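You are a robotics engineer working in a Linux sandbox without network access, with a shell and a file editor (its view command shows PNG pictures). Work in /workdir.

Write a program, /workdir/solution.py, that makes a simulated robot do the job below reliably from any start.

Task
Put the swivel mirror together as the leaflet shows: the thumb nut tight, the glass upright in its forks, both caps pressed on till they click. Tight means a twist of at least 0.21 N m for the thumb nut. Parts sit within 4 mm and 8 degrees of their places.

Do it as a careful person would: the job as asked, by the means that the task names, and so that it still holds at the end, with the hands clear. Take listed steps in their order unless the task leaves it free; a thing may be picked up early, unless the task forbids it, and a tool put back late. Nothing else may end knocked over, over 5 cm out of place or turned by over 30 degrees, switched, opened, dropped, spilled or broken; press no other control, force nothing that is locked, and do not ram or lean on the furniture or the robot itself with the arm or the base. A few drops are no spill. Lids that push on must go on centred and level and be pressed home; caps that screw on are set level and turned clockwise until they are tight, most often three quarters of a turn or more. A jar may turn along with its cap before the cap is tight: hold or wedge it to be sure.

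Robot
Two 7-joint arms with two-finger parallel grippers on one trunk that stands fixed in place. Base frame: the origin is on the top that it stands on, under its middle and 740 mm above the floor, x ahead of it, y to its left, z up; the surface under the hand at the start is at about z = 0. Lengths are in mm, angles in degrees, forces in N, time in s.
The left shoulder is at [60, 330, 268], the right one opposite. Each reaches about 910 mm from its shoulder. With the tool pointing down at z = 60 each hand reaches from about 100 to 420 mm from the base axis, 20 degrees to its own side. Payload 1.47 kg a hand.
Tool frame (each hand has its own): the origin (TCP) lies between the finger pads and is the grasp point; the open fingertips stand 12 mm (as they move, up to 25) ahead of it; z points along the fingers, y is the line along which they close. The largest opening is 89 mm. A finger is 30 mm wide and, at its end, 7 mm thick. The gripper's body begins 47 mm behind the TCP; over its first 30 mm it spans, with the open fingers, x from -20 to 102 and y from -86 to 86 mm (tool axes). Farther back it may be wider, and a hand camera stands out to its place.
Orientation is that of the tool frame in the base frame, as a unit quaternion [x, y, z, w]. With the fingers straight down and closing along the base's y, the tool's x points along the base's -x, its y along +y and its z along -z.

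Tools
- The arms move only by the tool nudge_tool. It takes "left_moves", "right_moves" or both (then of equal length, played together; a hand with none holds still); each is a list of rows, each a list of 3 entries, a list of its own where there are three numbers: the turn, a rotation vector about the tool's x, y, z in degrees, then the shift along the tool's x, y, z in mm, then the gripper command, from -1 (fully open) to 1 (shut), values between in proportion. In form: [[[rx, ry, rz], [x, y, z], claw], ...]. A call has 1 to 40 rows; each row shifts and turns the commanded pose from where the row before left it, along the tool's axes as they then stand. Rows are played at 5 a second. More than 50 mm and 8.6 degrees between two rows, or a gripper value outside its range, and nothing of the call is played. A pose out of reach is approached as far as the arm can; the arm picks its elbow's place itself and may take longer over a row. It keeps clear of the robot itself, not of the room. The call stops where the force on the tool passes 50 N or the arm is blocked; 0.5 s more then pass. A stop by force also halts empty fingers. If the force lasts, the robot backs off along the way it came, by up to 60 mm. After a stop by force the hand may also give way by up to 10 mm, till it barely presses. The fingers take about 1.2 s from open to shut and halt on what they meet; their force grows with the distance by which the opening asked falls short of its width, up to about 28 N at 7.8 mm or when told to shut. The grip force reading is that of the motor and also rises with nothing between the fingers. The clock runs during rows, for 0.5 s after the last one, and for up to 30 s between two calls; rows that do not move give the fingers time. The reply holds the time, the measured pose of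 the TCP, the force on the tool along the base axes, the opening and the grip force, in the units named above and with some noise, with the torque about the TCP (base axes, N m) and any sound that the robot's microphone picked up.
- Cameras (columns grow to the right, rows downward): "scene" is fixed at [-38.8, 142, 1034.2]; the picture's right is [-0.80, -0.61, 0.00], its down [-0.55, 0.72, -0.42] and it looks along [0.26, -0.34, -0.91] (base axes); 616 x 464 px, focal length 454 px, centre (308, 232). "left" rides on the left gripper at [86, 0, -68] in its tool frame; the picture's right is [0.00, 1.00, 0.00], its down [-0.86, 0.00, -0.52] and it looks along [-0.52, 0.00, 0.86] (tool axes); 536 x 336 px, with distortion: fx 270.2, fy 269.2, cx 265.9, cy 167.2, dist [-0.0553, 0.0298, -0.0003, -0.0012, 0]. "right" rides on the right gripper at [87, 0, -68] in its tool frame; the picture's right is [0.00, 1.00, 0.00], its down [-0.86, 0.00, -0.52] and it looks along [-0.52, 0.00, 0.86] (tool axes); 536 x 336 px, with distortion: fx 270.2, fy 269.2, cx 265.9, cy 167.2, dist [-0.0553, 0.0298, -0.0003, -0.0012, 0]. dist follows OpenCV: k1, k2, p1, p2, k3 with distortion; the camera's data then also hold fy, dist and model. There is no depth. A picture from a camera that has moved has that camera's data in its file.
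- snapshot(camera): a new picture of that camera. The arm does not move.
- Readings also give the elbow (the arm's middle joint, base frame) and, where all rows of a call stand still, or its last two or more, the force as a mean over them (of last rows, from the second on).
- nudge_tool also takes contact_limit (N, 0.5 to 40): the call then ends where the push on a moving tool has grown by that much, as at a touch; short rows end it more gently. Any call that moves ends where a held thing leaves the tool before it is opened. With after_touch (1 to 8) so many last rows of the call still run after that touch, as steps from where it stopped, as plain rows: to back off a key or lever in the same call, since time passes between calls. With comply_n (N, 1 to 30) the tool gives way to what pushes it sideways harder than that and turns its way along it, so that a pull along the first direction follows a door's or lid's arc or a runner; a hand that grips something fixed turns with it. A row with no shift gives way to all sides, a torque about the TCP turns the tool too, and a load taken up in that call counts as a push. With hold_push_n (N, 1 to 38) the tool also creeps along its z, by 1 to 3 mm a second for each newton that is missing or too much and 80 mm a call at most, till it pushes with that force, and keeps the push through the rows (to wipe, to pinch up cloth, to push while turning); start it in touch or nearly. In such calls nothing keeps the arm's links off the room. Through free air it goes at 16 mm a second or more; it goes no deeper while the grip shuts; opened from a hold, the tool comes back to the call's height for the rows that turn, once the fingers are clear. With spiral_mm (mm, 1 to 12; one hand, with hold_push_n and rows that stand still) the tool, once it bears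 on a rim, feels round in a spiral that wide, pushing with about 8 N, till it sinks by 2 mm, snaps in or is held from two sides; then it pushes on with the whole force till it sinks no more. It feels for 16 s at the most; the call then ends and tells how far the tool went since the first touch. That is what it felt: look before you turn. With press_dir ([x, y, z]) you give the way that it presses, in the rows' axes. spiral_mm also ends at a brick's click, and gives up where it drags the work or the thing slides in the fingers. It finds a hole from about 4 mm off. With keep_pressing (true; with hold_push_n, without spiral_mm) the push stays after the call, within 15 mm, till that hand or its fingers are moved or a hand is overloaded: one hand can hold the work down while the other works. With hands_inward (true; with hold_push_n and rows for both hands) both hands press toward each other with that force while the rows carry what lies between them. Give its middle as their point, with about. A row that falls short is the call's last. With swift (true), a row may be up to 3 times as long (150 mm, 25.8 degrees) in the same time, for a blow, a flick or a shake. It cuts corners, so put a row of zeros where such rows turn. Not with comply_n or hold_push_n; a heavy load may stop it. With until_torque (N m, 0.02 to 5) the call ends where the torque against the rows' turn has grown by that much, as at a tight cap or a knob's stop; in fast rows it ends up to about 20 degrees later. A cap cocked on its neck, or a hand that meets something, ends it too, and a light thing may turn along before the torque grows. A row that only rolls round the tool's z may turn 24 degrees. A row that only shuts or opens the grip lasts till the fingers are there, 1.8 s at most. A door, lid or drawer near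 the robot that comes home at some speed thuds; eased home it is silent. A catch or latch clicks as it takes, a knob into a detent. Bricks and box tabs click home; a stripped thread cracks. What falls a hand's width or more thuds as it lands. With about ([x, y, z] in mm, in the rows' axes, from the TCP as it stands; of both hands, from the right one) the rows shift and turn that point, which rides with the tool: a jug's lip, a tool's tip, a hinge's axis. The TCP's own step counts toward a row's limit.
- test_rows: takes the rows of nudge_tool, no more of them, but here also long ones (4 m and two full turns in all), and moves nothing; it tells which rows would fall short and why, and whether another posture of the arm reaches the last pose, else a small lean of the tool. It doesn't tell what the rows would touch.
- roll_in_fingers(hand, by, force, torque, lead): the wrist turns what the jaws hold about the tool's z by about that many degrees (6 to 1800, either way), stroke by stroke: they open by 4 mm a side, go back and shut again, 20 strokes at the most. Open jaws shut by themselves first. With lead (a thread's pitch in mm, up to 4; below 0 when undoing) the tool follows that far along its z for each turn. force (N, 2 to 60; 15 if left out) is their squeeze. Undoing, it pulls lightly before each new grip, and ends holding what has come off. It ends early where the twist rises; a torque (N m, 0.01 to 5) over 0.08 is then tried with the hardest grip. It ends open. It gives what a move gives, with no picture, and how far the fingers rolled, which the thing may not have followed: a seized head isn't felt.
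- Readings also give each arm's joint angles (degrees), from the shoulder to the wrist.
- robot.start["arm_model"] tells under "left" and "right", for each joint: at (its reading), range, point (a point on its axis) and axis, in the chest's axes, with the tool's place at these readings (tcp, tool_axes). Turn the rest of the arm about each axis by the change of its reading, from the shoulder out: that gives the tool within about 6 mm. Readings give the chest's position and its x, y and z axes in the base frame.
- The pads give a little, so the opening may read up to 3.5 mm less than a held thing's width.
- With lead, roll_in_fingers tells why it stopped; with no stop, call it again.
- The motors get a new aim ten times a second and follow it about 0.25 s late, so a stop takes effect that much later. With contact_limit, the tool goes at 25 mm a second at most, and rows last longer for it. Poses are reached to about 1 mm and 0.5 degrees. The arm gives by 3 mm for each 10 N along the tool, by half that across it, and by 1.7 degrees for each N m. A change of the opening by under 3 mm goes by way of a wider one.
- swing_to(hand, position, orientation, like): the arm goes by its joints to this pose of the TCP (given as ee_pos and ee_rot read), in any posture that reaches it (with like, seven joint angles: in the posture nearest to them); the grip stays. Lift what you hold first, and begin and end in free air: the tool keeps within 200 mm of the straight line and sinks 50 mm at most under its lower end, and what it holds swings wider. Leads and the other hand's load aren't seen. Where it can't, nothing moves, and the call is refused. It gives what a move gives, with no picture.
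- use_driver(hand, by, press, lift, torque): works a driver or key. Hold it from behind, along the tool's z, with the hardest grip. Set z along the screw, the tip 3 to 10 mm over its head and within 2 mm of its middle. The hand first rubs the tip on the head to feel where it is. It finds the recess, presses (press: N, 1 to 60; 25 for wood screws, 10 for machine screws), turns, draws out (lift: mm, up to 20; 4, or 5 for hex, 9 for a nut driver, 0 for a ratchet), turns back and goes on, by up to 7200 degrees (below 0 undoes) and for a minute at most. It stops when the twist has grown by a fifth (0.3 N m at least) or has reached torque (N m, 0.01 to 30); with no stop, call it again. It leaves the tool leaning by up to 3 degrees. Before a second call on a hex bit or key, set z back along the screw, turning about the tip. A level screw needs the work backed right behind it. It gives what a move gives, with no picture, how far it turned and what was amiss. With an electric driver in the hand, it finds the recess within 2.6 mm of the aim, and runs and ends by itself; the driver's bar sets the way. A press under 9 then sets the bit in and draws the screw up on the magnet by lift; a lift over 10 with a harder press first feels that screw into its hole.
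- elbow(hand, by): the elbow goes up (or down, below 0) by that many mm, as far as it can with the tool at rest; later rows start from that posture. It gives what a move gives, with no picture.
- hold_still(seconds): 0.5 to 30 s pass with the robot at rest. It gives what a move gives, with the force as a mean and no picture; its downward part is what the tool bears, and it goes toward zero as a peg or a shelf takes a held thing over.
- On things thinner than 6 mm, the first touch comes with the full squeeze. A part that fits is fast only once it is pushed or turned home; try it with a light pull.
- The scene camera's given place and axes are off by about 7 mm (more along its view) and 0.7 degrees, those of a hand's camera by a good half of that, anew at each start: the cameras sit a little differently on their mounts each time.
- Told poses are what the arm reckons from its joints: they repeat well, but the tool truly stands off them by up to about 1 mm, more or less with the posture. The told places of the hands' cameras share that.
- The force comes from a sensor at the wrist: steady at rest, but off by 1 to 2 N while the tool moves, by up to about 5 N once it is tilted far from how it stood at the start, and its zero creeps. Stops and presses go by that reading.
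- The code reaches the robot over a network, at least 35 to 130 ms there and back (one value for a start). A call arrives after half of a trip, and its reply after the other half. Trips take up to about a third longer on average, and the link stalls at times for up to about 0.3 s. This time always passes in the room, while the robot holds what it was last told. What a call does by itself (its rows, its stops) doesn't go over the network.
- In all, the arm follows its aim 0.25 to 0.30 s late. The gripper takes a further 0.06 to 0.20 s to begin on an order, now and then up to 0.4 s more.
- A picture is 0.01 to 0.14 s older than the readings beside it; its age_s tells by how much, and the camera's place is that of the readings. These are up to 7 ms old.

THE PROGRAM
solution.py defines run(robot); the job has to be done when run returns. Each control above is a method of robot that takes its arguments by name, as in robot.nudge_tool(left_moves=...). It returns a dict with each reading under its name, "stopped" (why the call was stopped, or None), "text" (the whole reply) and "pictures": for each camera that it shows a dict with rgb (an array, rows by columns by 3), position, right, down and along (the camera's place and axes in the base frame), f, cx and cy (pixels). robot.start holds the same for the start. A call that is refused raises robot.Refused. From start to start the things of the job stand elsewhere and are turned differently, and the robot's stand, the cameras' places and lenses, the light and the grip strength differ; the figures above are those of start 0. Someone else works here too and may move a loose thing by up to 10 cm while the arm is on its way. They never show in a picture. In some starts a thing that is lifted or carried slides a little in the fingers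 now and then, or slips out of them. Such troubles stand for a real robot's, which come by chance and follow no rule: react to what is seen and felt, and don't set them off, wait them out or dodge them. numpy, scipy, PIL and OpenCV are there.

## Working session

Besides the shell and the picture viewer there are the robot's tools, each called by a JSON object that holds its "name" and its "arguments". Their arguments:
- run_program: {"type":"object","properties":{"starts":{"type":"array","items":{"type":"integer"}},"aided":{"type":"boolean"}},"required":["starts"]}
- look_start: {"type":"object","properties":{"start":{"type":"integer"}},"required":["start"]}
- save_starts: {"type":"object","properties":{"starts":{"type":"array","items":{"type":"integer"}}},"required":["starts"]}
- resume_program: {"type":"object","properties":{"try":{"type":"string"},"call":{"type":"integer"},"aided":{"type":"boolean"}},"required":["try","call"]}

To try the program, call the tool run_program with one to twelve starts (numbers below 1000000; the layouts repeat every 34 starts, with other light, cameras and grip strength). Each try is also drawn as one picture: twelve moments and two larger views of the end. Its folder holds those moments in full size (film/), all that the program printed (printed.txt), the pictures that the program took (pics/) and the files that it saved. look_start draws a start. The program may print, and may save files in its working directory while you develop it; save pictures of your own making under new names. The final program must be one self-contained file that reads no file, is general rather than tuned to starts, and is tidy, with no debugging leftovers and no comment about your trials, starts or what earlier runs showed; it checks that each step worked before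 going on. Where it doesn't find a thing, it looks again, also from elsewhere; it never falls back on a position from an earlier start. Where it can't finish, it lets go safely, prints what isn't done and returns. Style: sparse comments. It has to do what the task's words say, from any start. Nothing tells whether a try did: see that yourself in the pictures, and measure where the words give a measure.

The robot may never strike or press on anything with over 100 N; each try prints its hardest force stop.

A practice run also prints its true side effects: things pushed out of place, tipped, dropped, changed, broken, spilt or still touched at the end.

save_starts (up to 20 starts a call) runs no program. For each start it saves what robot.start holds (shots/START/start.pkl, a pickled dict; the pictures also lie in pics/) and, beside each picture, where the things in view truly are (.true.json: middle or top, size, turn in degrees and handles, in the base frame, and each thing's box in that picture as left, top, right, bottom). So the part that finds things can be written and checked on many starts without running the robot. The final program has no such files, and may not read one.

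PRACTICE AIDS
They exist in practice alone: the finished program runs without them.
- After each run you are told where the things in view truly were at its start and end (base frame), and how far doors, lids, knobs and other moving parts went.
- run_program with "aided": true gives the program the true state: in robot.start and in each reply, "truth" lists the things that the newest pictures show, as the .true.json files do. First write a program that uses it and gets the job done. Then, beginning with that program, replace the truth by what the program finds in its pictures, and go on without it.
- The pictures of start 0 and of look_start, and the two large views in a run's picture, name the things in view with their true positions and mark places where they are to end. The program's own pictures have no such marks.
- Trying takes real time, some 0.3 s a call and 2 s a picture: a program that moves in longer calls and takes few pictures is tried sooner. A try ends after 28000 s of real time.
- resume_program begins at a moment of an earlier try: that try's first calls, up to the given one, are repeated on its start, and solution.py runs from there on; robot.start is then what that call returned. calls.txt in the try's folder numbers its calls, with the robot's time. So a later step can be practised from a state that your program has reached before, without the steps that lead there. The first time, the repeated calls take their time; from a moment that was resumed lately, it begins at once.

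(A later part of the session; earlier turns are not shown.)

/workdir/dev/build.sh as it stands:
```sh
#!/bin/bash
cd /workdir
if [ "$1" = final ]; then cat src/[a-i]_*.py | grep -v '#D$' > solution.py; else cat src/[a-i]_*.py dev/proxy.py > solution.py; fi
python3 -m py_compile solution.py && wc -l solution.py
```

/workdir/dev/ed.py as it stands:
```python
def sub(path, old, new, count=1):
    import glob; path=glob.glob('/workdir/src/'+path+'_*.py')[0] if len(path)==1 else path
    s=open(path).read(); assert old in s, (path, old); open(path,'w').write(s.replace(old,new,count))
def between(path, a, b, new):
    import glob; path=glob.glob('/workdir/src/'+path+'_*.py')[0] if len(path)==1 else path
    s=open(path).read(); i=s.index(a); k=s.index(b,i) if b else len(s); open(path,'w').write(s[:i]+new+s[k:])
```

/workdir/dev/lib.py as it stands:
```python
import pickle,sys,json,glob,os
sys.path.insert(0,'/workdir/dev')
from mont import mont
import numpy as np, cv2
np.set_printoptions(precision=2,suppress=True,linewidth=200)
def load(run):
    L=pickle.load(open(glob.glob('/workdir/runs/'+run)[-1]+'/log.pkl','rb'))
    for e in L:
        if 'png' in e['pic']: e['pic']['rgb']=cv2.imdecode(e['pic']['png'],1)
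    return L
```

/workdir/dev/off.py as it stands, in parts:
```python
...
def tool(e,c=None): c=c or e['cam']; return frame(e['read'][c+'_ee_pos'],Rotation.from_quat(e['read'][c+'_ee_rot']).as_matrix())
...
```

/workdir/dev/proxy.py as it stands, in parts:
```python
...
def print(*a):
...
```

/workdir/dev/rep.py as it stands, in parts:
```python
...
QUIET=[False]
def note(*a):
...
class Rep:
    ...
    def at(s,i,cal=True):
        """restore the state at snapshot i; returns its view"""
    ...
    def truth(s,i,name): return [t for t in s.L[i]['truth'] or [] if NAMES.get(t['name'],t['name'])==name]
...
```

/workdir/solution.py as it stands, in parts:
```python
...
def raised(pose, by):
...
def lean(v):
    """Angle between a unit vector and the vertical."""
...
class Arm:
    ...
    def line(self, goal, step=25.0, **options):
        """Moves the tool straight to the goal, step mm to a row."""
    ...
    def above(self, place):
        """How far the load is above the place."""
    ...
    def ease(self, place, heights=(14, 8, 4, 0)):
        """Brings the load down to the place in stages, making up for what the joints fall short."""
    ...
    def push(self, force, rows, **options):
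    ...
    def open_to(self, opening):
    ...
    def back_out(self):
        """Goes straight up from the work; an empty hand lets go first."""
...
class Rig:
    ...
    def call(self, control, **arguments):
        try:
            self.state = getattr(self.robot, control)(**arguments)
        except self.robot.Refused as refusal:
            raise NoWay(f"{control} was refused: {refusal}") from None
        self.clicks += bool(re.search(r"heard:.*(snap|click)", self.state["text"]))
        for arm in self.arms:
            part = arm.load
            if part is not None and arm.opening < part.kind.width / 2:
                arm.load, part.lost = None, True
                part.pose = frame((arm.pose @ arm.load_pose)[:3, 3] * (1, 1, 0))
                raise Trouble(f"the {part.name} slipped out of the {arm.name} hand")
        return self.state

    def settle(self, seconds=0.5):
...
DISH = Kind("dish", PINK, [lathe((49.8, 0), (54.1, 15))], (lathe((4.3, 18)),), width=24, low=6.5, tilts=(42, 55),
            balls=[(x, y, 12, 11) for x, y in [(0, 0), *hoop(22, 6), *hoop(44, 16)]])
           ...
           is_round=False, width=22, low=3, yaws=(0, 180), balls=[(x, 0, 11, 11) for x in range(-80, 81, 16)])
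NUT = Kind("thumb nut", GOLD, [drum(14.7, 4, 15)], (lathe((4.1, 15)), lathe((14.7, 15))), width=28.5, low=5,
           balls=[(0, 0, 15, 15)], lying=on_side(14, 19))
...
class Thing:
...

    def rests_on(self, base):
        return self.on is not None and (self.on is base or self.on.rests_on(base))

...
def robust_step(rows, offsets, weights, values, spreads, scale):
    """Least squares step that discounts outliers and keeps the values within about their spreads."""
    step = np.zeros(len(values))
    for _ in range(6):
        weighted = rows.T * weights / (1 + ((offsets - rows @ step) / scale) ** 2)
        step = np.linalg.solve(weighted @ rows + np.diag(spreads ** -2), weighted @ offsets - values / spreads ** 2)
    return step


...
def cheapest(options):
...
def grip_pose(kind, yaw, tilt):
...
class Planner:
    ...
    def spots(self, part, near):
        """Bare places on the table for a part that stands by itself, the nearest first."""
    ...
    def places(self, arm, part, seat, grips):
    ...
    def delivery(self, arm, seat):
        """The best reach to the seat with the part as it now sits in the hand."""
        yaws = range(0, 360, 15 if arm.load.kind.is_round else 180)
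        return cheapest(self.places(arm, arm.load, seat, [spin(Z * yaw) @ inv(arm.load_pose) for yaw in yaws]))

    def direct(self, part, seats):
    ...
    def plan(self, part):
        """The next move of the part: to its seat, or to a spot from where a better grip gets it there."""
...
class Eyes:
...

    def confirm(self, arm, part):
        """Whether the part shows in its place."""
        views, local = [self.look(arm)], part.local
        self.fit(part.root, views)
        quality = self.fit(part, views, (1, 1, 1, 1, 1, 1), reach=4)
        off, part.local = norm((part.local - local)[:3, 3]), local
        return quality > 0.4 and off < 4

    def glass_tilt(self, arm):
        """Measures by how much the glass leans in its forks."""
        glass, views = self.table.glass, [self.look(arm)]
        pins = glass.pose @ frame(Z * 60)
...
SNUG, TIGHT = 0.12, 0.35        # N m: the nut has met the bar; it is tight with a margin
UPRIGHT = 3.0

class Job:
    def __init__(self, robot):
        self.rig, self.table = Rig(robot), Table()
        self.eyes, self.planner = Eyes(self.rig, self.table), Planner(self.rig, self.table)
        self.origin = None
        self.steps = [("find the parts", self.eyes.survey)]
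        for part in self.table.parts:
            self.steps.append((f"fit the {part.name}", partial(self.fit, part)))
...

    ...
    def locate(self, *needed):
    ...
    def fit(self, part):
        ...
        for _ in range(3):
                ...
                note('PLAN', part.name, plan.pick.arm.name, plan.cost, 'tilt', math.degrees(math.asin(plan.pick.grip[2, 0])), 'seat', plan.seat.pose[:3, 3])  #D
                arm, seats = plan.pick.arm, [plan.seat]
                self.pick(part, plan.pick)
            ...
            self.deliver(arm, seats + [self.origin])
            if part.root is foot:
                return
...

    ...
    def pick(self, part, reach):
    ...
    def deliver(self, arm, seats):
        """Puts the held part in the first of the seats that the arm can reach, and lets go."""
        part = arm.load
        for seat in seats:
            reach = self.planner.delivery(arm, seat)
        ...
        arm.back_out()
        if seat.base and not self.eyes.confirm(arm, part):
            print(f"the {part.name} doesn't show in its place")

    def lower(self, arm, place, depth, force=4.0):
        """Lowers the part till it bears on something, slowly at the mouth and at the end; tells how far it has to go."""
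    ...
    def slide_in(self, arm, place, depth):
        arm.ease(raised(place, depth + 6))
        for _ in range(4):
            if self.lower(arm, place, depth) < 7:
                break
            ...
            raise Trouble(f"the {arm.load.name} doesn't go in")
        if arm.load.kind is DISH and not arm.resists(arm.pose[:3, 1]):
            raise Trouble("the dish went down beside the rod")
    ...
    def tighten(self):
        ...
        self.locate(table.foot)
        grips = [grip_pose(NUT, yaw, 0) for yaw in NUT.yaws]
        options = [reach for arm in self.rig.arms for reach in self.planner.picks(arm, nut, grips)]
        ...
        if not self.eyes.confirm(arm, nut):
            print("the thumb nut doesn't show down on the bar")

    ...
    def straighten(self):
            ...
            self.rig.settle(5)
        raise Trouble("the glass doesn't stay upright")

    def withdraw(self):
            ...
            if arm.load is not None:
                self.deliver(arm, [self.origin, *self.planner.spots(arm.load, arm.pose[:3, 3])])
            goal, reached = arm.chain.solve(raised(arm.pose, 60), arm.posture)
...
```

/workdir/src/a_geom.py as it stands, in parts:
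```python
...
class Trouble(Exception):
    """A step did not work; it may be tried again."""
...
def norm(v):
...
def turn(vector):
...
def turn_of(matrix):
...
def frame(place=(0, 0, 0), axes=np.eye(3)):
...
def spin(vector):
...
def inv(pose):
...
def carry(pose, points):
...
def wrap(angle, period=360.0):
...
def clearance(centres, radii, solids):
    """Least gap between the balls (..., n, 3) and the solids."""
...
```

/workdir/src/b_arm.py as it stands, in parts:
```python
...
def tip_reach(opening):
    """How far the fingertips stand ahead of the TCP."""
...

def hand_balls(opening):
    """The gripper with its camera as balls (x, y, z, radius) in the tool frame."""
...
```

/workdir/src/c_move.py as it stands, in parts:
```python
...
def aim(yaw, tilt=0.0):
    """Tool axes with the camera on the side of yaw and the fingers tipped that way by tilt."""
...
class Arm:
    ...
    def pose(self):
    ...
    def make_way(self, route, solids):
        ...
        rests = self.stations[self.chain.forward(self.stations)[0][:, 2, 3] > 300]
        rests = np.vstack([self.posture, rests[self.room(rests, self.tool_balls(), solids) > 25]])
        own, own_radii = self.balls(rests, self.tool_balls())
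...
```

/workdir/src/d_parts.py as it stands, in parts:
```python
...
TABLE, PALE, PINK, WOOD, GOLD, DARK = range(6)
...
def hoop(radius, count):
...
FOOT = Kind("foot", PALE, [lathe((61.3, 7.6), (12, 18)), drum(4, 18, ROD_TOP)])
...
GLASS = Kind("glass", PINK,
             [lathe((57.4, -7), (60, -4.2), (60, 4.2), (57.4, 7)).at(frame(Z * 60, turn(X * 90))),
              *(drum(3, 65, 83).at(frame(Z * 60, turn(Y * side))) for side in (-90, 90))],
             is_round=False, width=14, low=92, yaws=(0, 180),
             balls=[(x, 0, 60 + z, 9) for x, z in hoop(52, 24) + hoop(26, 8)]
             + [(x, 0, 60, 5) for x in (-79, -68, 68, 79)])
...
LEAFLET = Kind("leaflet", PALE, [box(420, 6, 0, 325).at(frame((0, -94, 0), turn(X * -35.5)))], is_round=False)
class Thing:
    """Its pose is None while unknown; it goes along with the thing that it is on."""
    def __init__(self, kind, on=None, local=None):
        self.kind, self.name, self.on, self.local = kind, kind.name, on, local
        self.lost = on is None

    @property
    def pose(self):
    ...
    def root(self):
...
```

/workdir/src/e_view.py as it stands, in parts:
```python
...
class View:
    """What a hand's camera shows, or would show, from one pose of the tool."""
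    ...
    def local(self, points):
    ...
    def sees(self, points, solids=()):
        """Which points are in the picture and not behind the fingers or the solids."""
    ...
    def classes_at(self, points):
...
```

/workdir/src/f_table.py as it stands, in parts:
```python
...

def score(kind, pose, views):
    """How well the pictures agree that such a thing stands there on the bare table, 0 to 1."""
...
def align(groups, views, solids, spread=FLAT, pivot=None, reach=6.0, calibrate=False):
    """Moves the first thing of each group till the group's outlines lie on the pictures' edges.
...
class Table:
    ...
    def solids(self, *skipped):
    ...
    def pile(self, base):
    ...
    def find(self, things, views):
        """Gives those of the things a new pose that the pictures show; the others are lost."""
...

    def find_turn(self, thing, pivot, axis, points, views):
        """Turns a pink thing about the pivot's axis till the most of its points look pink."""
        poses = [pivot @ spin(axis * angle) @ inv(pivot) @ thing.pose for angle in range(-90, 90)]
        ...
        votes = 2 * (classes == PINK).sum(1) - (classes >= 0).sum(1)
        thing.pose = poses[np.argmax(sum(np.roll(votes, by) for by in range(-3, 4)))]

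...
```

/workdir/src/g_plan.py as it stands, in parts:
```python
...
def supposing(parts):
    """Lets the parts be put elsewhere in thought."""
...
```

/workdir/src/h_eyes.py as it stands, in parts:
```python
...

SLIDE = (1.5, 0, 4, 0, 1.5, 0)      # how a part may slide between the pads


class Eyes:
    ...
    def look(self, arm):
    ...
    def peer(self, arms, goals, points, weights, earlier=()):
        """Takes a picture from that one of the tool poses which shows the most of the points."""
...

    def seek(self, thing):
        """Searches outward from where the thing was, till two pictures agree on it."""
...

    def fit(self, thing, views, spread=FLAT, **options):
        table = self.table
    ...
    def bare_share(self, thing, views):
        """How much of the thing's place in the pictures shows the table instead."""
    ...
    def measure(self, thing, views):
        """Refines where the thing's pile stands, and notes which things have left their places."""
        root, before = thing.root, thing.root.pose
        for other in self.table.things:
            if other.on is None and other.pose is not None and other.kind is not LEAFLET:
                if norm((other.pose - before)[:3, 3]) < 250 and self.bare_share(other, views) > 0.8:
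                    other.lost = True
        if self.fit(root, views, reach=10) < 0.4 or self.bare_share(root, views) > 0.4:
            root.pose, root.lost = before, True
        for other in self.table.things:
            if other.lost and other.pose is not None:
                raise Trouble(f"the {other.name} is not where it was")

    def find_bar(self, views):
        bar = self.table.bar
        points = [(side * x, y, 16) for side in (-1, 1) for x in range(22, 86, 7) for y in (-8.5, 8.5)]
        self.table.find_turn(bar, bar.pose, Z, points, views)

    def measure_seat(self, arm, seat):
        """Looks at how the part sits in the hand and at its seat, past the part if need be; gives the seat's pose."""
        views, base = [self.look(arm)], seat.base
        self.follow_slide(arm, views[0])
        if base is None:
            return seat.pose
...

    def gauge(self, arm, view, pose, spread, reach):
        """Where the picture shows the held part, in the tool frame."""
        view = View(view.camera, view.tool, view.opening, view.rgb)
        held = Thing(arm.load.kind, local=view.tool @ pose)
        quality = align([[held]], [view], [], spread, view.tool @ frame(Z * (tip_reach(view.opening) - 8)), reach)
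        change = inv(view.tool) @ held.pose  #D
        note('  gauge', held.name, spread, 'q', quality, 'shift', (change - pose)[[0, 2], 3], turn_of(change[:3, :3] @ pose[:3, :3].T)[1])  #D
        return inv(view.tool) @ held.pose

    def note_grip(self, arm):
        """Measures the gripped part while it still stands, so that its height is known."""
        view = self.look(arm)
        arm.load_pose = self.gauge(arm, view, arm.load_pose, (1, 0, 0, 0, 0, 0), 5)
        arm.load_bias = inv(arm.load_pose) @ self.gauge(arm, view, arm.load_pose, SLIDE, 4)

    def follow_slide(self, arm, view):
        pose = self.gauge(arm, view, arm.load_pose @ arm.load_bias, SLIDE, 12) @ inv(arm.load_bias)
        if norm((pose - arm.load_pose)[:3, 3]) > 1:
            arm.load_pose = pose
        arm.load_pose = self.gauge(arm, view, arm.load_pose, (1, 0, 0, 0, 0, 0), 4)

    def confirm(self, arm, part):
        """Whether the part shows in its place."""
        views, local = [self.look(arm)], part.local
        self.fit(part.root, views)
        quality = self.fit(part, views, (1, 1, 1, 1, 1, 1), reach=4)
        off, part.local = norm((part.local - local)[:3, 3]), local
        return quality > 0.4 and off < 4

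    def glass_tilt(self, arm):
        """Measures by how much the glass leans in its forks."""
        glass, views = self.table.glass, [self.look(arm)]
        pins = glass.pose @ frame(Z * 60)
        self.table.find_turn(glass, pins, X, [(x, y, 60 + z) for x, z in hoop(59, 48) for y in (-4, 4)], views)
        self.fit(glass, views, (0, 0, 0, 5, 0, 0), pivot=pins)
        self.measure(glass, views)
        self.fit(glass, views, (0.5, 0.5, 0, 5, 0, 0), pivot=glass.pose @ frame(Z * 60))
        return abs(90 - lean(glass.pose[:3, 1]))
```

```bash
cd /workdir; cat > dev/t16.py <<'E'
from rep import *
import collections
QUIET[0]=True; rg=np.random.default_rng(0); D=collections.defaultdict(list)
for d in sorted(glob.glob('runs/'+sys.argv[1])):
    r=Rep(d[5:]); n=collections.Counter()
    for i,e in enumerate(r.L):
        if not e or not e['tag'].endswith(('reach_for','measure_seat')): continue
        v=r.at(i); roots=[t for t in r.tb.things if t.on is None and t.pose is not None and t.kind is not LEAFLET]
        tip=carry(v.tool,(0,0,20)); t=min(roots,key=lambda t:norm(t.pose[:2,3]-tip[:2])-50*(t.kind is FOOT and v.arm.load is not None)); p0=t.pose
        if norm(p0[:2,3]-tip[:2])>85: continue
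        pts=np.vstack([s.corners for x in r.tb.pile(t) for s in x.solids])
        if v.sees(pts).mean()<.15: continue
        key=t.name+str(len(r.tb.pile(t))); n[key]+=1
        if n[key]>2: continue
        T=r.truth(i,t.name)
        if not T or min(norm(p0[:2,3]-x['centre'][:2]) for x in T)>10: continue
        for k,mv in enumerate((0,rg.uniform(20,45),rg.uniform(45,100))):
            t.pose=p1=frame(turn(Z*rg.uniform(0,360))@X*mv)@p0
            q=r.eyes.fit(t,[v],reach=10); err=norm((t.pose-p0)[:3,3])
            if k==0 or err>5: D[key,k].append((q,r.eyes.bare_share(t,[v]),norm((t.pose-p1)[:3,3])))
            if k==0 and (q<.6 or err>3): print(d[-3:],i,key,np.round(D[key,k][-1],2))
for k,v in sorted(D.items()):
    v=np.array(v); P=[0,10,50] if k[1]==0 else [100,90,50]; Q=[100-p for p in P]
    print(k,len(v),'q',np.percentile(v[:,0],P).round(2),'bare',np.percentile(v[:,1],Q).round(2),'q-b/2',np.percentile(v[:,0]-v[:,1]/2,P).round(2),'shift',np.percentile(v[:,2],Q).round(1))
E
OMP_NUM_THREADS=1 python3 dev/t16.py "015_*"
```

```text
102 28 foot4 [0.64 0.   3.23]
104 57 foot8 [0.55 0.   1.69]
104 62 foot9 [0.55 0.   2.43]
105 57 foot7 [0.79 0.   3.89]
105 62 foot8 [0.57 0.   1.78]
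113 51 cap1 [0.95 0.   3.24]
('cap1', 0) 13 q [0.67 0.82 0.93] bare [0. 0. 0.] q-b/2 [0.67 0.82 0.93] shift [3.2 1.9 0.7]
('cap1', 1) 13 q [0.22 0.13 0.  ] bare [0.   0.37 1.  ] q-b/2 [ 0.   -0.16 -0.39] shift [0.  0.  0.2]
('cap1', 2) 13 q [0.17 0.07 0.  ] bare [0. 0. 1.] q-b/2 [ 0.    0.   -0.41] shift [0.  0.  0.6]
('cross bar1', 0) 20 q [0.95 0.99 1.  ] bare [0. 0. 0.] q-b/2 [0.95 0.99 1.  ] shift [1.9 0.8 0.4]
('cross bar1', 1) 20 q [0.66 0.57 0.41] bare [0.   0.08 0.95] q-b/2 [ 0.66  0.53 -0.08] shift [0.3 1.  4.1]
('cross bar1', 2) 20 q [0.44 0.26 0.04] bare [0.5  0.65 1.  ] q-b/2 [ 0.09 -0.06 -0.42] shift [0.  0.  1.7]
('dish1', 0) 20 q [1. 1. 1.] bare [0. 0. 0.] q-b/2 [1. 1. 1.] shift [1.2 1.  0.5]
('dish1', 1) 20 q [0.29 0.21 0.12] bare [0.   0.   0.03] q-b/2 [0.28 0.2  0.1 ] shift [1.  1.8 4.1]
('dish1', 2) 20 q [0.26 0.16 0.06] bare [0.   0.15 0.87] q-b/2 [ 0.18  0.03 -0.39] shift [0.1 1.1 3.4]
('foot2', 0) 10 q [0.79 0.84 0.88] bare [0. 0. 0.] q-b/2 [0.79 0.84 0.88] shift [0.9 0.7 0.5]
('foot2', 1) 10 q [0.45 0.43 0.2 ] bare [0.   0.   0.03] q-b/2 [0.45 0.43 0.19] shift [0.9 1.3 6.6]
('foot2', 2) 10 q [0.22 0.2  0.11] bare [0.08 0.1  0.49] q-b/2 [ 0.14  0.02 -0.12] shift [0.7 0.9 4.4]
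('foot3', 0) 10 q [0.87 0.87 0.89] bare [0. 0. 0.] q-b/2 [0.87 0.87 0.89] shift [1.6 1.  0.5]
('foot3', 1) 10 q [0.18 0.17 0.13] bare [0.07 0.08 0.25] q-b/2 [0.12 0.11 0.  ] shift [1.  1.1 3.1]
('foot3', 2) 10 q [0.2  0.15 0.06] bare [0.1  0.3  0.62] q-b/2 [ 0.14 -0.07 -0.22] shift [0.9 1.3 4.1]
('foot4', 0) 11 q [0.64 0.88 0.91] bare [0. 0. 0.] q-b/2 [0.64 0.88 0.91] shift [3.2 1.2 0.4]
('foot4', 1) 11 q [0.42 0.21 0.15] bare [0.   0.01 0.03] q-b/2 [0.42 0.16 0.12] shift [1.6 2.3 3.6]
('foot4', 2) 11 q [0.27 0.22 0.11] bare [0.08 0.1  0.32] q-b/2 [ 0.21  0.1  -0.1 ] shift [0.9 2.1 3.9]
('foot5', 0) 14 q [0.86 0.9  0.93] bare [0. 0. 0.] q-b/2 [0.86 0.9  0.93] shift [1.1 0.5 0.3]
('foot5', 1) 14 q [0.34 0.28 0.17] bare [0.   0.   0.02] q-b/2 [0.34 0.27 0.13] shift [1.7 2.  3.9]
('foot5', 2) 14 q [0.42 0.28 0.13] bare [0.01 0.1  0.45] q-b/2 [ 0.28  0.12 -0.09] shift [0.9 1.  1.7]
('foot6', 0) 4 q [0.83 0.84 0.88] bare [0. 0. 0.] q-b/2 [0.83 0.84 0.88] shift [0.6 0.6 0.4]
('foot6', 1) 4 q [0.29 0.26 0.17] bare [0.   0.   0.01] q-b/2 [0.29 0.26 0.17] shift [0.8 1.7 5.3]
('foot6', 2) 4 q [0.35 0.3  0.14] bare [0.   0.   0.14] q-b/2 [0.35 0.3  0.07] shift [4.7 4.7 6.2]
('foot7', 0) 7 q [0.77 0.78 0.82] bare [0. 0. 0.] q-b/2 [0.77 0.78 0.82] shift [3.9 2.1 0.8]
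('foot7', 1) 7 q [0.38 0.37 0.16] bare [0.  0.  0.1] q-b/2 [0.38 0.37 0.07] shift [1.1 2.4 7.1]
('foot7', 2) 7 q [0.23 0.22 0.15] bare [0.13 0.17 0.37] q-b/2 [0.13 0.09 0.03] shift [1.  1.3 4.1]
('foot8', 0) 10 q [0.55 0.57 0.78] bare [0. 0. 0.] q-b/2 [0.55 0.57 0.78] shift [2.2 1.8 0.8]
('foot8', 1) 10 q [0.32 0.25 0.19] bare [0.   0.   0.17] q-b/2 [0.18 0.15 0.12] shift [0.9 1.  6.8]
('foot8', 2) 10 q [0.2  0.17 0.12] bare [0.   0.01 0.26] q-b/2 [ 0.13  0.1  -0.01] shift [2.1 2.5 4. ]
('foot9', 0) 9 q [0.55 0.63 0.75] bare [0. 0. 0.] q-b/2 [0.55 0.63 0.75] shift [2.4 1.9 0.8]
('foot9', 1) 9 q [0.39 0.35 0.25] bare [0.   0.   0.01] q-b/2 [0.38 0.28 0.2 ] shift [2.8 3.  6.5]
('foot9', 2) 9 q [0.35 0.32 0.2 ] bare [0.   0.   0.14] q-b/2 [0.27 0.24 0.12] shift [2.  2.1 4.7]
('glass holder2', 0) 14 q [0.86 0.86 0.91] bare [0. 0. 0.] q-b/2 [0.86 0.86 0.91] shift [1.6 1.1 0.5]
('glass holder2', 1) 14 q [0.54 0.33 0.22] bare [0.   0.   0.17] q-b/2 [0.37 0.33 0.1 ] shift [2.  2.8 5.8]
('glass holder2', 2) 14 q [0.3  0.3  0.19] bare [0.   0.11 0.33] q-b/2 [0.21 0.2  0.05] shift [0.6 1.4 5.4]
('post holder1', 0) 1 q [0.97 0.97 0.97] bare [0. 0. 0.] q-b/2 [0.97 0.97 0.97] shift [0.9 0.9 0.9]
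('post holder1', 1) 1 q [0.21 0.21 0.21] bare [0.33 0.33 0.33] q-b/2 [0.05 0.05 0.05] shift [10. 10. 10.]
('post holder1', 2) 1 q [0.6 0.6 0.6] bare [0. 0. 0.] q-b/2 [0.6 0.6 0.6] shift [9.4 9.4 9.4]
('post holder2', 0) 14 q [0.69 0.72 0.79] bare [0. 0. 0.] q-b/2 [0.69 0.72 0.79] shift [1.8 1.  0.5]
('post holder2', 1) 14 q [0.28 0.27 0.17] bare [0.   0.02 0.31] q-b/2 [0.28 0.18 0.03] shift [1.  1.4 3.1]
('post holder2', 2) 14 q [0.3  0.29 0.14] bare [0.   0.05 0.61] q-b/2 [ 0.18  0.15 -0.16] shift [1.1 1.3 2.7]
('post holder3', 0) 14 q [0.61 0.7  0.79] bare [0. 0. 0.] q-b/2 [0.61 0.7  0.79] shift [2.  1.6 0.5]
('post holder3', 1) 14 q [0.31 0.27 0.2 ] bare [0.2  0.25 0.39] q-b/2 [0.17 0.13 0.01] shift [1.7 2.1 3.3]
('post holder3', 2) 14 q [0.35 0.3  0.11] bare [0.08 0.22 0.75] q-b/2 [ 0.13  0.12 -0.24] shift [0.5 1.1 2.4]
('sleeve1', 0) 20 q [0.97 0.98 1.  ] bare [0.08 0.01 0.  ] q-b/2 [0.96 0.97 0.99] shift [1.6 0.7 0.3]
('sleeve1', 1) 20 q [0.3  0.18 0.09] bare [0.35 0.41 1.  ] q-b/2 [-0.02 -0.06 -0.35] shift [0.  0.  1.9]
('sleeve1', 2) 20 q [0.19 0.14 0.  ] bare [0.   0.83 1.  ] q-b/2 [ 0.   -0.23 -0.5 ] shift [0.  0.  0.2]
('thumb nut1', 0) 20 q [0.85 0.87 0.96] bare [0. 0. 0.] q-b/2 [0.85 0.87 0.96] shift [1.9 0.8 0.4]
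('thumb nut1', 1) 20 q [0.18 0.14 0.07] bare [0.15 0.73 1.  ] q-b/2 [-0.08 -0.25 -0.41] shift [0.  0.2 2.7]
('thumb nut1', 2) 20 q [0.14 0.13 0.  ] bare [0.   0.87 1.  ] q-b/2 [ 0.   -0.35 -0.45] shift [0.  0.  0.3]
```

```bash
cd /workdir; cat > /tmp/e3.py <<'E'
import sys; sys.path.insert(0,'/workdir/dev')
from ed import *
sub('d','''        self.lost = on is None
''','''        self.lost = on is None
        self.leeway = 0.0       # grows each time it seemed to have moved but had not
''')
between('h','''        root, before = thing.root''','''        for other in self.table.things:
            if other.lost and other.pose''','''        root, before = thing.root, thing.root.pose
        for other in self.table.things:
            if other.on is None and other.pose is not None and other.kind is not LEAFLET:
                if norm((other.pose - before)[:3, 3]) < 250 and self.bare_share(other, views) > 0.8 + other.leeway:
                    other.lost = True
        evidence = self.fit(root, views, reach=10) - self.bare_share(root, views) / 2
        if evidence + root.leeway < (0.75 if root.kind.colour == PINK else 0.45):
            root.pose, root.lost = before, True
''')
between('h','''    def seek(self''','''    def fit(self''','''    def viewpoints(self, target):
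        eye = self.cameras[self.rig.arms[0]].mount
        return [frame(target, aim(yaw, tilt)) @ frame(-carry(eye, (0, -0.15 * far, far)))
                for yaw, tilt, far in product(range(0, 360, 30), (0, 25, 50), (320, 430))]

    def seek(self, thing):
        """Searches outward from where the thing was, till two pictures agree on it."""
        table, views = self.table, []
        points = np.array(list(product(range(-100, 901, 30), range(-810, 811, 30), [20.0])))
        points = points[clearance(points[:, None], 0, table.solids(*table.pile(thing)) + self.rig.body) > 0]
        target = former = X * 300 if thing.pose is None else thing.pose[:3, 3]
        weights = 1 / (1 + (norm(points - target) / 150) ** 3)
        for _ in range(16):
            views += self.peer(self.rig.arms, self.viewpoints(target), points, weights, views)
            for view in views[-1:]:
                weights[view.classes_at(points) == TABLE] *= 0.15
            weights[norm(points - target) < 120] *= 0.5
            table.find([thing], views)
            if thing.lost:
                target = points[weights.argmax()]
                continue
            target = thing.pose[:3, 3]
            if sum(view.sees(target[None])[0] for view in views) >= 2:
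                if table.bar.on is thing:
                    self.find_bar(views)
                self.fit(thing, views)
                thing.leeway += 0.15 * (norm(thing.pose[:3, 3] - former) < 6)
                return
        thing.lost = True

''')
between('h','''    def find_bar(self''','''    def measure_seat''','''    def find_bar(self, views):
        """Finds how the bar is turned on the rod, unless it still is as it was."""
        bar, found = self.table.bar, []
        points = [(side * x, y, 16) for side in (-1, 1) for x in range(22, 86, 7) for y in (-8.5, 8.5)]
        coarse = self.table.best_turn(bar, bar.pose, Z, points, views)
        for bar.pose in bar.pose, coarse, coarse @ spin(Z * -8), coarse @ spin(Z * 8):
            found.append((self.fit(bar, views, (0, 0, 0, 0, 0, 5)), bar.pose))
        bar.pose = best_of(found)

''')
sub('f','''    def find_turn(self, thing, pivot, axis, points, views):
        """Turns a pink thing about the pivot's axis till the most of its points look pink."""''','''    @staticmethod
    def best_turn(thing, pivot, axis, points, views):
        """The pose, turned about the pivot's axis, in which the most of a pink thing's points look pink."""''')
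sub('f','thing.pose = poses[np.argmax(sum','return poses[np.argmax(sum')
sub('f','''def score(''','''def best_of(pairs):
    return max(pairs, key=lambda pair: pair[0])[1]


def score(''')
between('h','''    def gauge(self''',None,'''    def gauge(self, arm, view, pose, spread, reach):
        """How well and where the picture shows the held part, in the tool frame."""
        view = View(view.camera, view.tool, view.opening, view.rgb)
        held = Thing(arm.load.kind, local=view.tool @ pose)
        quality = align([[held]], [view], [], spread, view.tool @ pad_pose(view.opening), reach)
        return quality, inv(view.tool) @ held.pose

    def note_grip(self, arm):
        """Measures the gripped part while it still stands, so that its height is known."""
        view = self.look(arm)
        arm.load_pose = self.gauge(arm, view, arm.load_pose, SIDEWAYS, 5)[1]
        arm.load_bias = inv(arm.load_pose) @ self.gauge(arm, view, arm.load_pose, SLIDE, 4)[1]

    def follow_slide(self, arm, view):
        """Notes how far the held part has sunk or tipped between the pads."""
        pads, found = pad_pose(view.opening), []
        for sunk, tipped in product(range(0, 16, 3), (0, -10, 10)):
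            guess = frame(-sunk * view.tool[2, :3]) @ pads @ spin(Y * tipped) @ inv(pads) @ arm.load_pose
            quality, pose = self.gauge(arm, view, guess @ arm.load_bias, SLIDE, 6)
            pose = pose @ inv(arm.load_bias)
            shift = norm((pose - arm.load_pose)[:3, 3])
            found.append((quality - shift / 100, pose if shift > 1 else arm.load_pose))
        before = arm.load_pose  #D
        arm.load_pose = self.gauge(arm, view, best_of(found), SIDEWAYS, 4)[1]
        note('  slide', arm.load.name, 'q', found[0][0], max(q for q, _ in found), (arm.load_pose - before)[:3, 3], turn_of(arm.load_pose[:3, :3] @ before[:3, :3].T)[1])  #D

    def inspect(self, arm, part, judge):
        """Looks at the part, if need be from other places too, till it passes the test."""
        views = [self.look(arm)]
        points = np.vstack([solid.corners for solid in part.solids]) + Z
        for _ in range(3):
            if judge(views[-1:]):
                return True
            views += self.peer(self.rig.arms, self.viewpoints(points.mean(0)), points, np.ones(len(points)), views)
        return judge(views[1:])

    def shows_seated(self, part, views):
        self.fit(part.root, views)
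        if part.kind is GLASS:
            return self.fit_glass(views) > 0.5
        with supposing([part]):
            seat = part.pose
            quality = self.fit(part, views, (1, 1, 1, 1, 1, 1), reach=4)
            return quality > 0.5 and norm((part.pose - seat)[:3, 3]) < 4

    def fit_glass(self, views):
        """Follows how the glass has swivelled in its forks."""
        glass = self.table.glass
        pins = glass.pose @ frame(Z * 60)
        glass.pose = self.table.best_turn(glass, pins, X, [(x, y, 60 + z) for x, z in hoop(59, 48) for y in (-4, 4)],
                                          views)
        self.fit(glass, views, (0, 0, 0, 5, 0, 0), pivot=pins)
        return self.fit(glass, views, (0.5, 0.5, 0, 5, 0, 0), pivot=pins)

    def glass_tilt(self, arm):
        """By how many degrees the glass leans, about the bar's length."""
        glass, views = self.table.glass, [self.look(arm)]
        self.measure(glass, views)
        if self.fit_glass(views) < 0.4:
            raise Trouble("the glass doesn't show in its forks")
        return wrap(turn_of(glass.local[:3, :3])[0], 180)


''')
sub('h','''SLIDE = (1.5, 0, 4, 0, 1.5, 0)      # how a part may slide between the pads
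''','''SLIDE = (1.5, 0, 4, 0, 1.5, 0)      # how a part may slide between the pads
SIDEWAYS = (1, 0, 0, 0, 0, 0)
''')
sub('b','''def hand_balls(''','''def pad_pose(opening):
    return frame(Z * (tip_reach(opening) - 8))


def hand_balls(''')
E
python3 /tmp/e3.py; cat > dev/t17.py <<'E'
# slide following: as recorded, and with the belief raised as if it had slid
from rep import *
import collections
QUIET[0]=True; rg=np.random.default_rng(0); D=collections.defaultdict(list)
for d in sorted(glob.glob('runs/'+sys.argv[1])):
    r=Rep(d[5:])
    for i,e in enumerate(r.L):
        if not e: continue
        if e['tag'].endswith('note_grip'):
            v=r.at(i); a=v.arm; r.eyes.look=lambda arm:v; r.eyes.note_grip(a); lp,bias=a.load_pose,a.load_bias
        elif e['tag'].endswith('measure_seat'):
            v=r.at(i); a=v.arm; a.load_pose,a.load_bias=lp,bias; t0=time.time(); r.eyes.follow_slide(a,v); p=a.load_pose; t1=time.time()-t0
            sh=(p-lp)[:3,3]; pit=turn_of(p[:3,:3]@lp[:3,:3].T)[1]
            if norm(sh)>1.5: print(d[-3:],i,a.load.name,sh,round(pit,1))
            s=rg.uniform(2,12); P=pad_pose(v.opening); a.load_pose=frame(s*v.tool[2,:3])@P@spin(Y*rg.uniform(-8,8))@inv(P)@p; r.eyes.follow_slide(a,v); err=v.tool[:3,:3]@(a.load_pose-p)[:3,3]
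            D[a.load.name].append((norm(sh),norm(err[:2]),abs(err[2]),t1)); lp=p
for k,v in D.items(): print(k,len(v),np.percentile(v,[50,90,100],0).T.round(1).tolist())
E
OMP_NUM_THREADS=1 python3 dev/t17.py "015_*"
```

```text
102 28 thumb nut [-3.86 -0.    0.62] -9.3
103 36 thumb nut [-1.21  0.    1.29] 0.3
103 65 cap [ 1.54 -0.   -0.39] 9.6
103 77 cap [ 1.87 -0.   -0.64] 9.6
105 62 cap [ 1.06  0.   -1.94] 0.3
106 75 cap [-1.6   0.    0.05] -9.7
110 33 thumb nut [ 0.86 -0.    6.65] 0.7
110 36 thumb nut [2.83 0.   4.53] 7.1
111 28 thumb nut [-1.2  -0.    1.33] 0.0
113 54 cap [ 1.85 -0.01 -0.74] 9.5
113 57 cap [-1.73  0.    0.56] -9.8
113 62 cap [ 2.02 -0.   -0.83] 9.6
114 30 thumb nut [-0.1 -0.   4.2] 9.9
dish 11 [[0.0, 0.3, 0.9], [0.0, 0.1, 0.3], [0.0, 0.2, 0.5], [0.2, 0.2, 0.3]]
sleeve 10 [[0.1, 0.1, 0.1], [0.2, 0.4, 0.4], [0.4, 0.8, 1.0], [0.2, 0.2, 0.2]]
cross bar 10 [[0.0, 0.1, 0.4], [0.1, 0.4, 1.8], [0.1, 0.5, 1.1], [0.3, 0.3, 0.4]]
thumb nut 18 [[0.1, 4.5, 6.7], [0.2, 0.6, 1.2], [0.2, 0.8, 1.2], [0.2, 0.3, 0.3]]
post 14 [[0.2, 1.1, 1.4], [0.5, 1.8, 2.2], [0.7, 4.9, 6.1], [0.5, 0.5, 0.5]]
glass 7 [[0.2, 1.2, 1.2], [2.6, 6.6, 7.9], [0.3, 1.7, 2.8], [0.3, 0.3, 0.3]]
cap 39 [[0.1, 1.9, 2.2], [0.5, 1.1, 2.2], [0.3, 1.5, 4.3], [0.1, 0.1, 0.1]]
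```

```bash
cd /workdir; cat > /tmp/e4.py <<'E'
import sys; sys.path.insert(0,'/workdir/dev')
from ed import *
between('h','''        pads, found = pad_pose''','''        before = arm.load_pose  #D''','''        pads, seen = pad_pose(view.opening), arm.load_pose @ arm.load_bias
        found = [(self.gauge(arm, view, seen, SIDEWAYS, 4)[0] + 0.08, arm.load_pose)]
        for sunk, tipped in product(range(0, 16, 3), (0, -10, 10)):
            guess = frame(-sunk * view.tool[2, :3]) @ pads @ spin(Y * tipped) @ inv(pads) @ seen
            quality, pose = self.gauge(arm, view, guess, SLIDE, 6)
            found.append((quality - sunk / 300 - abs(tipped) / 100, pose @ inv(arm.load_bias)))
''')
E
python3 /tmp/e4.py; sed -i 's/rg.uniform(-8,8)/rg.uniform(-2,2)/' dev/t17.py; OMP_NUM_THREADS=1 python3 dev/t17.py "015_*"
```

```text
105 62 cap [ 1.06  0.   -1.94] 0.3
110 33 thumb nut [ 0.86 -0.    6.65] 0.7
110 36 thumb nut [1.37 0.   5.84] 5.2
114 30 thumb nut [-0.1 -0.   4.2] 9.9
dish 11 [[0.0, 0.3, 0.9], [0.0, 0.1, 0.3], [0.1, 0.2, 0.5], [0.2, 0.2, 0.2]]
sleeve 10 [[0.1, 0.1, 0.1], [0.1, 0.3, 0.3], [0.1, 0.4, 1.5], [0.2, 0.2, 0.2]]
cross bar 10 [[0.0, 0.1, 0.4], [0.1, 0.1, 0.1], [0.1, 0.2, 0.3], [0.3, 0.3, 0.3]]
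thumb nut 18 [[0.1, 4.7, 6.7], [0.5, 1.3, 2.6], [0.4, 1.4, 2.4], [0.2, 0.3, 0.3]]
post 14 [[0.2, 0.7, 1.4], [0.4, 3.0, 3.5], [0.6, 5.4, 6.3], [0.5, 0.5, 0.5]]
glass 7 [[0.1, 0.2, 0.2], [0.5, 1.6, 2.1], [0.1, 1.8, 3.5], [0.3, 0.3, 0.3]]
cap 39 [[0.0, 0.9, 2.2], [0.3, 0.8, 1.6], [0.2, 0.9, 2.1], [0.1, 0.1, 0.1]]
```

```bash
cd /workdir; cat > /tmp/e5.py <<'E'
import sys; sys.path.insert(0,'/workdir/dev')
from ed import *
sub('d','width=28.5, low=5,','width=28.5, low=2.5,')
sub('g','''        return cheapest(self.places(arm, arm.load, seat, [spin(Z * yaw) @ inv(arm.load_pose) for yaw in yaws]))
''','''        reach = cheapest(self.places(arm, arm.load, seat, [spin(Z * yaw) @ inv(arm.load_pose) for yaw in yaws]))
        if arm.load.kind is NUT and seat.base and lean(-arm.load_pose[:3, 2]) > 4:
            reach.cost = np.inf
        return reach
''')
sub('i','UPRIGHT = 3.0','UPRIGHT = 4.5')
sub('i','        self.origin = None\n','        self.origin = self.goal = None      # where the held part comes from and is to go\n')
sub('i','for _ in range(6):\n            try','for _ in range(8):\n            try')
between('i','''                arm, seats = plan.pick.arm''','''            if part.root is foot''','''                arm, self.goal = plan.pick.arm, plan.seat
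                self.pick(part, plan.pick)
            self.deliver(arm, [self.goal])
''')
sub('i','for _ in range(3):\n            self.locate(foot','for _ in range(4):\n            self.locate(foot')
sub('i','''        """Puts the held part in the first of the seats that the arm can reach, and lets go."""
        part = arm.load
        for seat in seats:''','''        """Puts the held part in one of the seats, or else down somewhere, and lets go."""
        part = arm.load
        for seat in *seats, *self.planner.spots(part, arm.pose[:3, 3]), self.origin:''')
sub('i','self.deliver(arm, [self.origin, *self.planner.spots(arm.load, arm.pose[:3, 3])])','self.deliver(arm, [self.origin])')
sub('i','''        if seat.base and not self.eyes.confirm(arm, part):
            print(f"the {part.name} doesn't show in its place")''','''        if seat.base and not self.eyes.confirm(arm, part):
            part.lose(place[:3, 3])
            raise Trouble(f"the {part.name} doesn't show in its place")''')
sub('i','''            print("the thumb nut doesn't show down on the bar")''','''            raise Trouble("the thumb nut doesn't show down on the bar")''')
sub('d','''    def rests_on(''','''    def lose(self, near):
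        self.on, self.local, self.lost = None, frame(near * (1, 1, 0)), True

    def rests_on(''')
sub('c','''                arm.load, part.lost = None, True
                part.pose = frame((arm.pose @ arm.load_pose)[:3, 3] * (1, 1, 0))
''','''                arm.load = None
                part.lose(arm.pose[:3, 3])
''')
between('h','''    def inspect(self''','''    def shows_seated''','''    def confirm(self, arm, part):
        """Whether the part shows in its place, from here or from elsewhere."""
        views = [self.look(arm)]
        points = np.vstack([solid.corners for solid in part.solids]) + Z
        for _ in range(3):
            if self.shows_seated(part, views[-1:]):
                return True
            views += self.peer(self.rig.arms, self.viewpoints(points.mean(0)), points, np.ones(len(points)), views)
        return self.shows_seated(part, views)

''')
between('i','''        arm.ease(raised(place, depth + 6))''','''        if arm.load.kind is DISH''','''        arm.ease(raised(place, depth + 8))
        for width in (2.5, 4, 5):
            if arm.above(place) > SUNK and self.lower(arm, place, depth) > SUNK:
                arm.push(4, 3, spiral_mm=width)
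        note('  seated', (arm.pose @ arm.load_pose - place)[:3, 3])  #D
        if arm.above(place) > SUNK:
            raise Trouble(f"the {arm.load.name} doesn't go in")
''')
sub('i','UPRIGHT = 4.5','SUNK = 10.0                     # a part this near its seat has passed the mouth\nUPRIGHT = 4.5')
sub('i','grips = [grip_pose(NUT, yaw, 0) for yaw in NUT.yaws]','grips = [raised(grip_pose(NUT, yaw, 0), 2.5) for yaw in NUT.yaws]')
between('i','''        for _ in range(3):
            tilt =''','''        raise Trouble("the glass doesn't stay''','''        for _ in range(3):
            self.rig.settle(6)
            tilt = self.eyes.glass_tilt(arm)
            note('  glass tilt', tilt)  #D
            if abs(tilt) < UPRIGHT:
                return
            arm.way_out = arm.pose[2, 3], 70
            if arm.line(upright.pose @ reach.grip, 5, contact_limit=4)["stopped"]:
                raise Trouble("the fingers met the glass")
            for opening in (*range(62, 10, -8), 0):
                arm.open_to(opening)
            # Its pins roll to one side of their slots; tipping it the other way makes them slip to the middle.
            pins, pinch = raised(upright.pose, 60), arm.aimed
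            for angle in np.array([2, 4, 6, 4, 2, 0]) * -np.sign(tilt):
                arm.line(pins @ spin(X * angle) @ inv(pins) @ pinch)
            arm.back_out()
''')
E
python3 /tmp/e5.py; dev/build.sh; python3 dev/names.py solution.py; (OMP_NUM_THREADS=1 timeout 560 python3 dev/t11.py "[1,7,10,13,25,30,27]" & OMP_NUM_THREADS=1 timeout 560 python3 dev/t11.py "[11,12,4,0,14,17]"; wait)
```

```text
1835 solution.py
undefined set()
attrs {'astype', 'mean', 'as_rotvec', 'reshape', 'fromkeys', 'replace', 'tolist', 'startswith', 'time', 'eigh', 'join', 'pop', 'snapshot', 'as_quat', 'transpose', 'flush', 'argmax', 'dump', 'reduce', 'as_matrix', 'insert', 'add', 'split', 'write', 'get', 'search', 'setter', 'close', 'extract_stack', 'format_exc', 'append', 'T', 'items'}
once ['__getattr__', '_sys']
long [400, 820, 871, 1648, 1800, 1808, 1814, 1818, 1819, 1820, 1821, 1824, 1832, 1835]
11 cros:l-15/7 thum:r0/13 n 42 q1 74 t30
1 slee:r30/7 thum:r42/17 relay[290.  70.] post:l15/4 cap:r55/18 relay[450.  70.] n 52 q1 87 t41
12 thum:r30/16 relay[310.  90.] n 36 q1 102 t29
7 FAIL-place FAIL-place FAIL-place FAIL-place FAIL-place FAIL-place glas:r30/5 FAIL-place n 54 q1 141 t31
10 glas:l15/5 cap:l-15/6 n 48 q1 79 t26
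4 post:r30/7 post:r30/6 cap:r-32/18 relay[410. -10.] n 36 q1 94 t55
13 FAIL-place FAIL-place FAIL-place FAIL-place FAIL-place glas:l30/5 cap:l15/7 n 40 q1 51 t23
25 glas:l15/3 cap:r55/20 relay[ 590. -310.] n 48 q1 77 t24
0 thum:l30/16 relay[370.  10.] post:r30/6 post:r-15/5 cap:r-15/8 n 42 q1 86 t39
30 glas:l15/3 cap:r30/17 relay[ 530. -210.] n 46 q1 59 t28
27 cap:l-15/6 n 37 q1 82 t19
14 slee:l15/6 cap:r42/19 relay[290. 230.] n 40 q1 98 t44
17 slee:r15/5 cros:r15/6 n 39 q1 73 t26
```

```bash
cd /workdir; (OMP_NUM_THREADS=1 timeout 560 python3 dev/t11.py "[7]" v | tail -9 & OMP_NUM_THREADS=1 timeout 560 python3 dev/t11.py "[13]" v | tail -9; wait)
```

```text
bar yaws [30.88 30.47 30.4  30.77 31.12 30.06 29.67 29.71 29.92]
  make way right 46 [-15. -18.   0.  95.  -0. 103.  -0.] 302.91 True 379.32
  make way left 2 [ 15.   1.  -0.  75.  -0. 104.   0.] 100.39 True 100.39
  make way left 0 [ 15.   1.  -0.  75.  -0. 104.   0.] -3.73 True -3.73
  make way left 0 [ 15.   1.  -0.  75.  -0. 104.   0.] -3.73 True -3.73
post place right from [12. 35.  0. 80. -0. 65. -8.] [ 679. -204.  153.] to [46. 28. -0. 74. -0. 77. 71.] [486. 109. 256.] other [ 15.   1.  -0.  75.  -0. 104.   0.] room [45.   53.99] [ 45.   -15.73] 
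 [[ 11.52  35.46   0.    79.86  -0.01  64.68  -8.5 ]
 [ 30.02   1.48   0.01  74.66  -0.01 103.86  31.16]
 [ 45.84  28.14  -0.    74.41  -0.    77.44  70.82]]
  make way left 2 [ 15.   1.  -0.  75.   0. 104.   0.] 52.09 True 52.09
bar yaws [30.3  28.12 27.76 27.78 28.43 28.61 28.74 28.84 32.43]
  make way left 0 [ 15.   1.  -0.  75.   0. 104.   0.] -4.73 True -1.23
  make way left 0 [ 15.   1.  -0.  75.   0. 104.   0.] -4.73 True -1.23
post place right from [21. 32. -0. 85. -0. 63. 21.] [ 633. -106.  153.] to [44. 24.  0. 80. -0. 76. -1.] [487.  85. 256.] other [ 15.   1.  -0.  75.   0. 104.   0.] room [42.87 54.  ] [ 42.87 -16.73] 
 [[21.32 31.97 -0.   85.47 -0.   62.56 21.31]
 [21.32 29.82 -0.   80.52 -0.01 69.66 21.31]
 [44.19 24.34  0.   80.14 -0.01 75.52 -0.83]]
```

```bash
cd /workdir; sed -i 's/self.tool_balls(), solids) > 25\]\])/self.tool_balls(), solids) > 15]])/' src/c_move.py; dev/build.sh; (OMP_NUM_THREADS=1 timeout 560 python3 dev/t11.py "[7,10,35,41,44]" & OMP_NUM_THREADS=1 timeout 560 python3 dev/t11.py "[13,1,47,59,64]"; wait)
```

```text
1835 solution.py
13 glas:l30/5 cap:l15/7 n 39 q1 51 t21
7 glas:r30/5 n 44 q1 141 t28
10 glas:l15/5 cap:l-15/6 n 48 q1 79 t25
1 slee:r30/7 thum:r42/17 relay[290.  70.] post:l15/4 cap:r55/18 relay[450.  70.] n 54 q1 87 t47
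47 glas:l30/5 cap:l15/7 n 48 q1 63 t18
35 slee:r30/7 thum:r42/17 relay[310.  90.] post:l15/4 cap:r55/19 relay[ 590. -330.] n 51 q1 80 t44
59 glas:l15/3 cap:r55/20 relay[ 590. -310.] n 50 q1 75 t22
41 glas:r30/5 n 44 q1 141 t27
64 glas:l15/3 cap:r42/17 relay[ 530. -210.] n 49 q1 59 t24
44 cros:r30/9 post:r15/4 glas:l15/4 n 48 q1 99 t30
```

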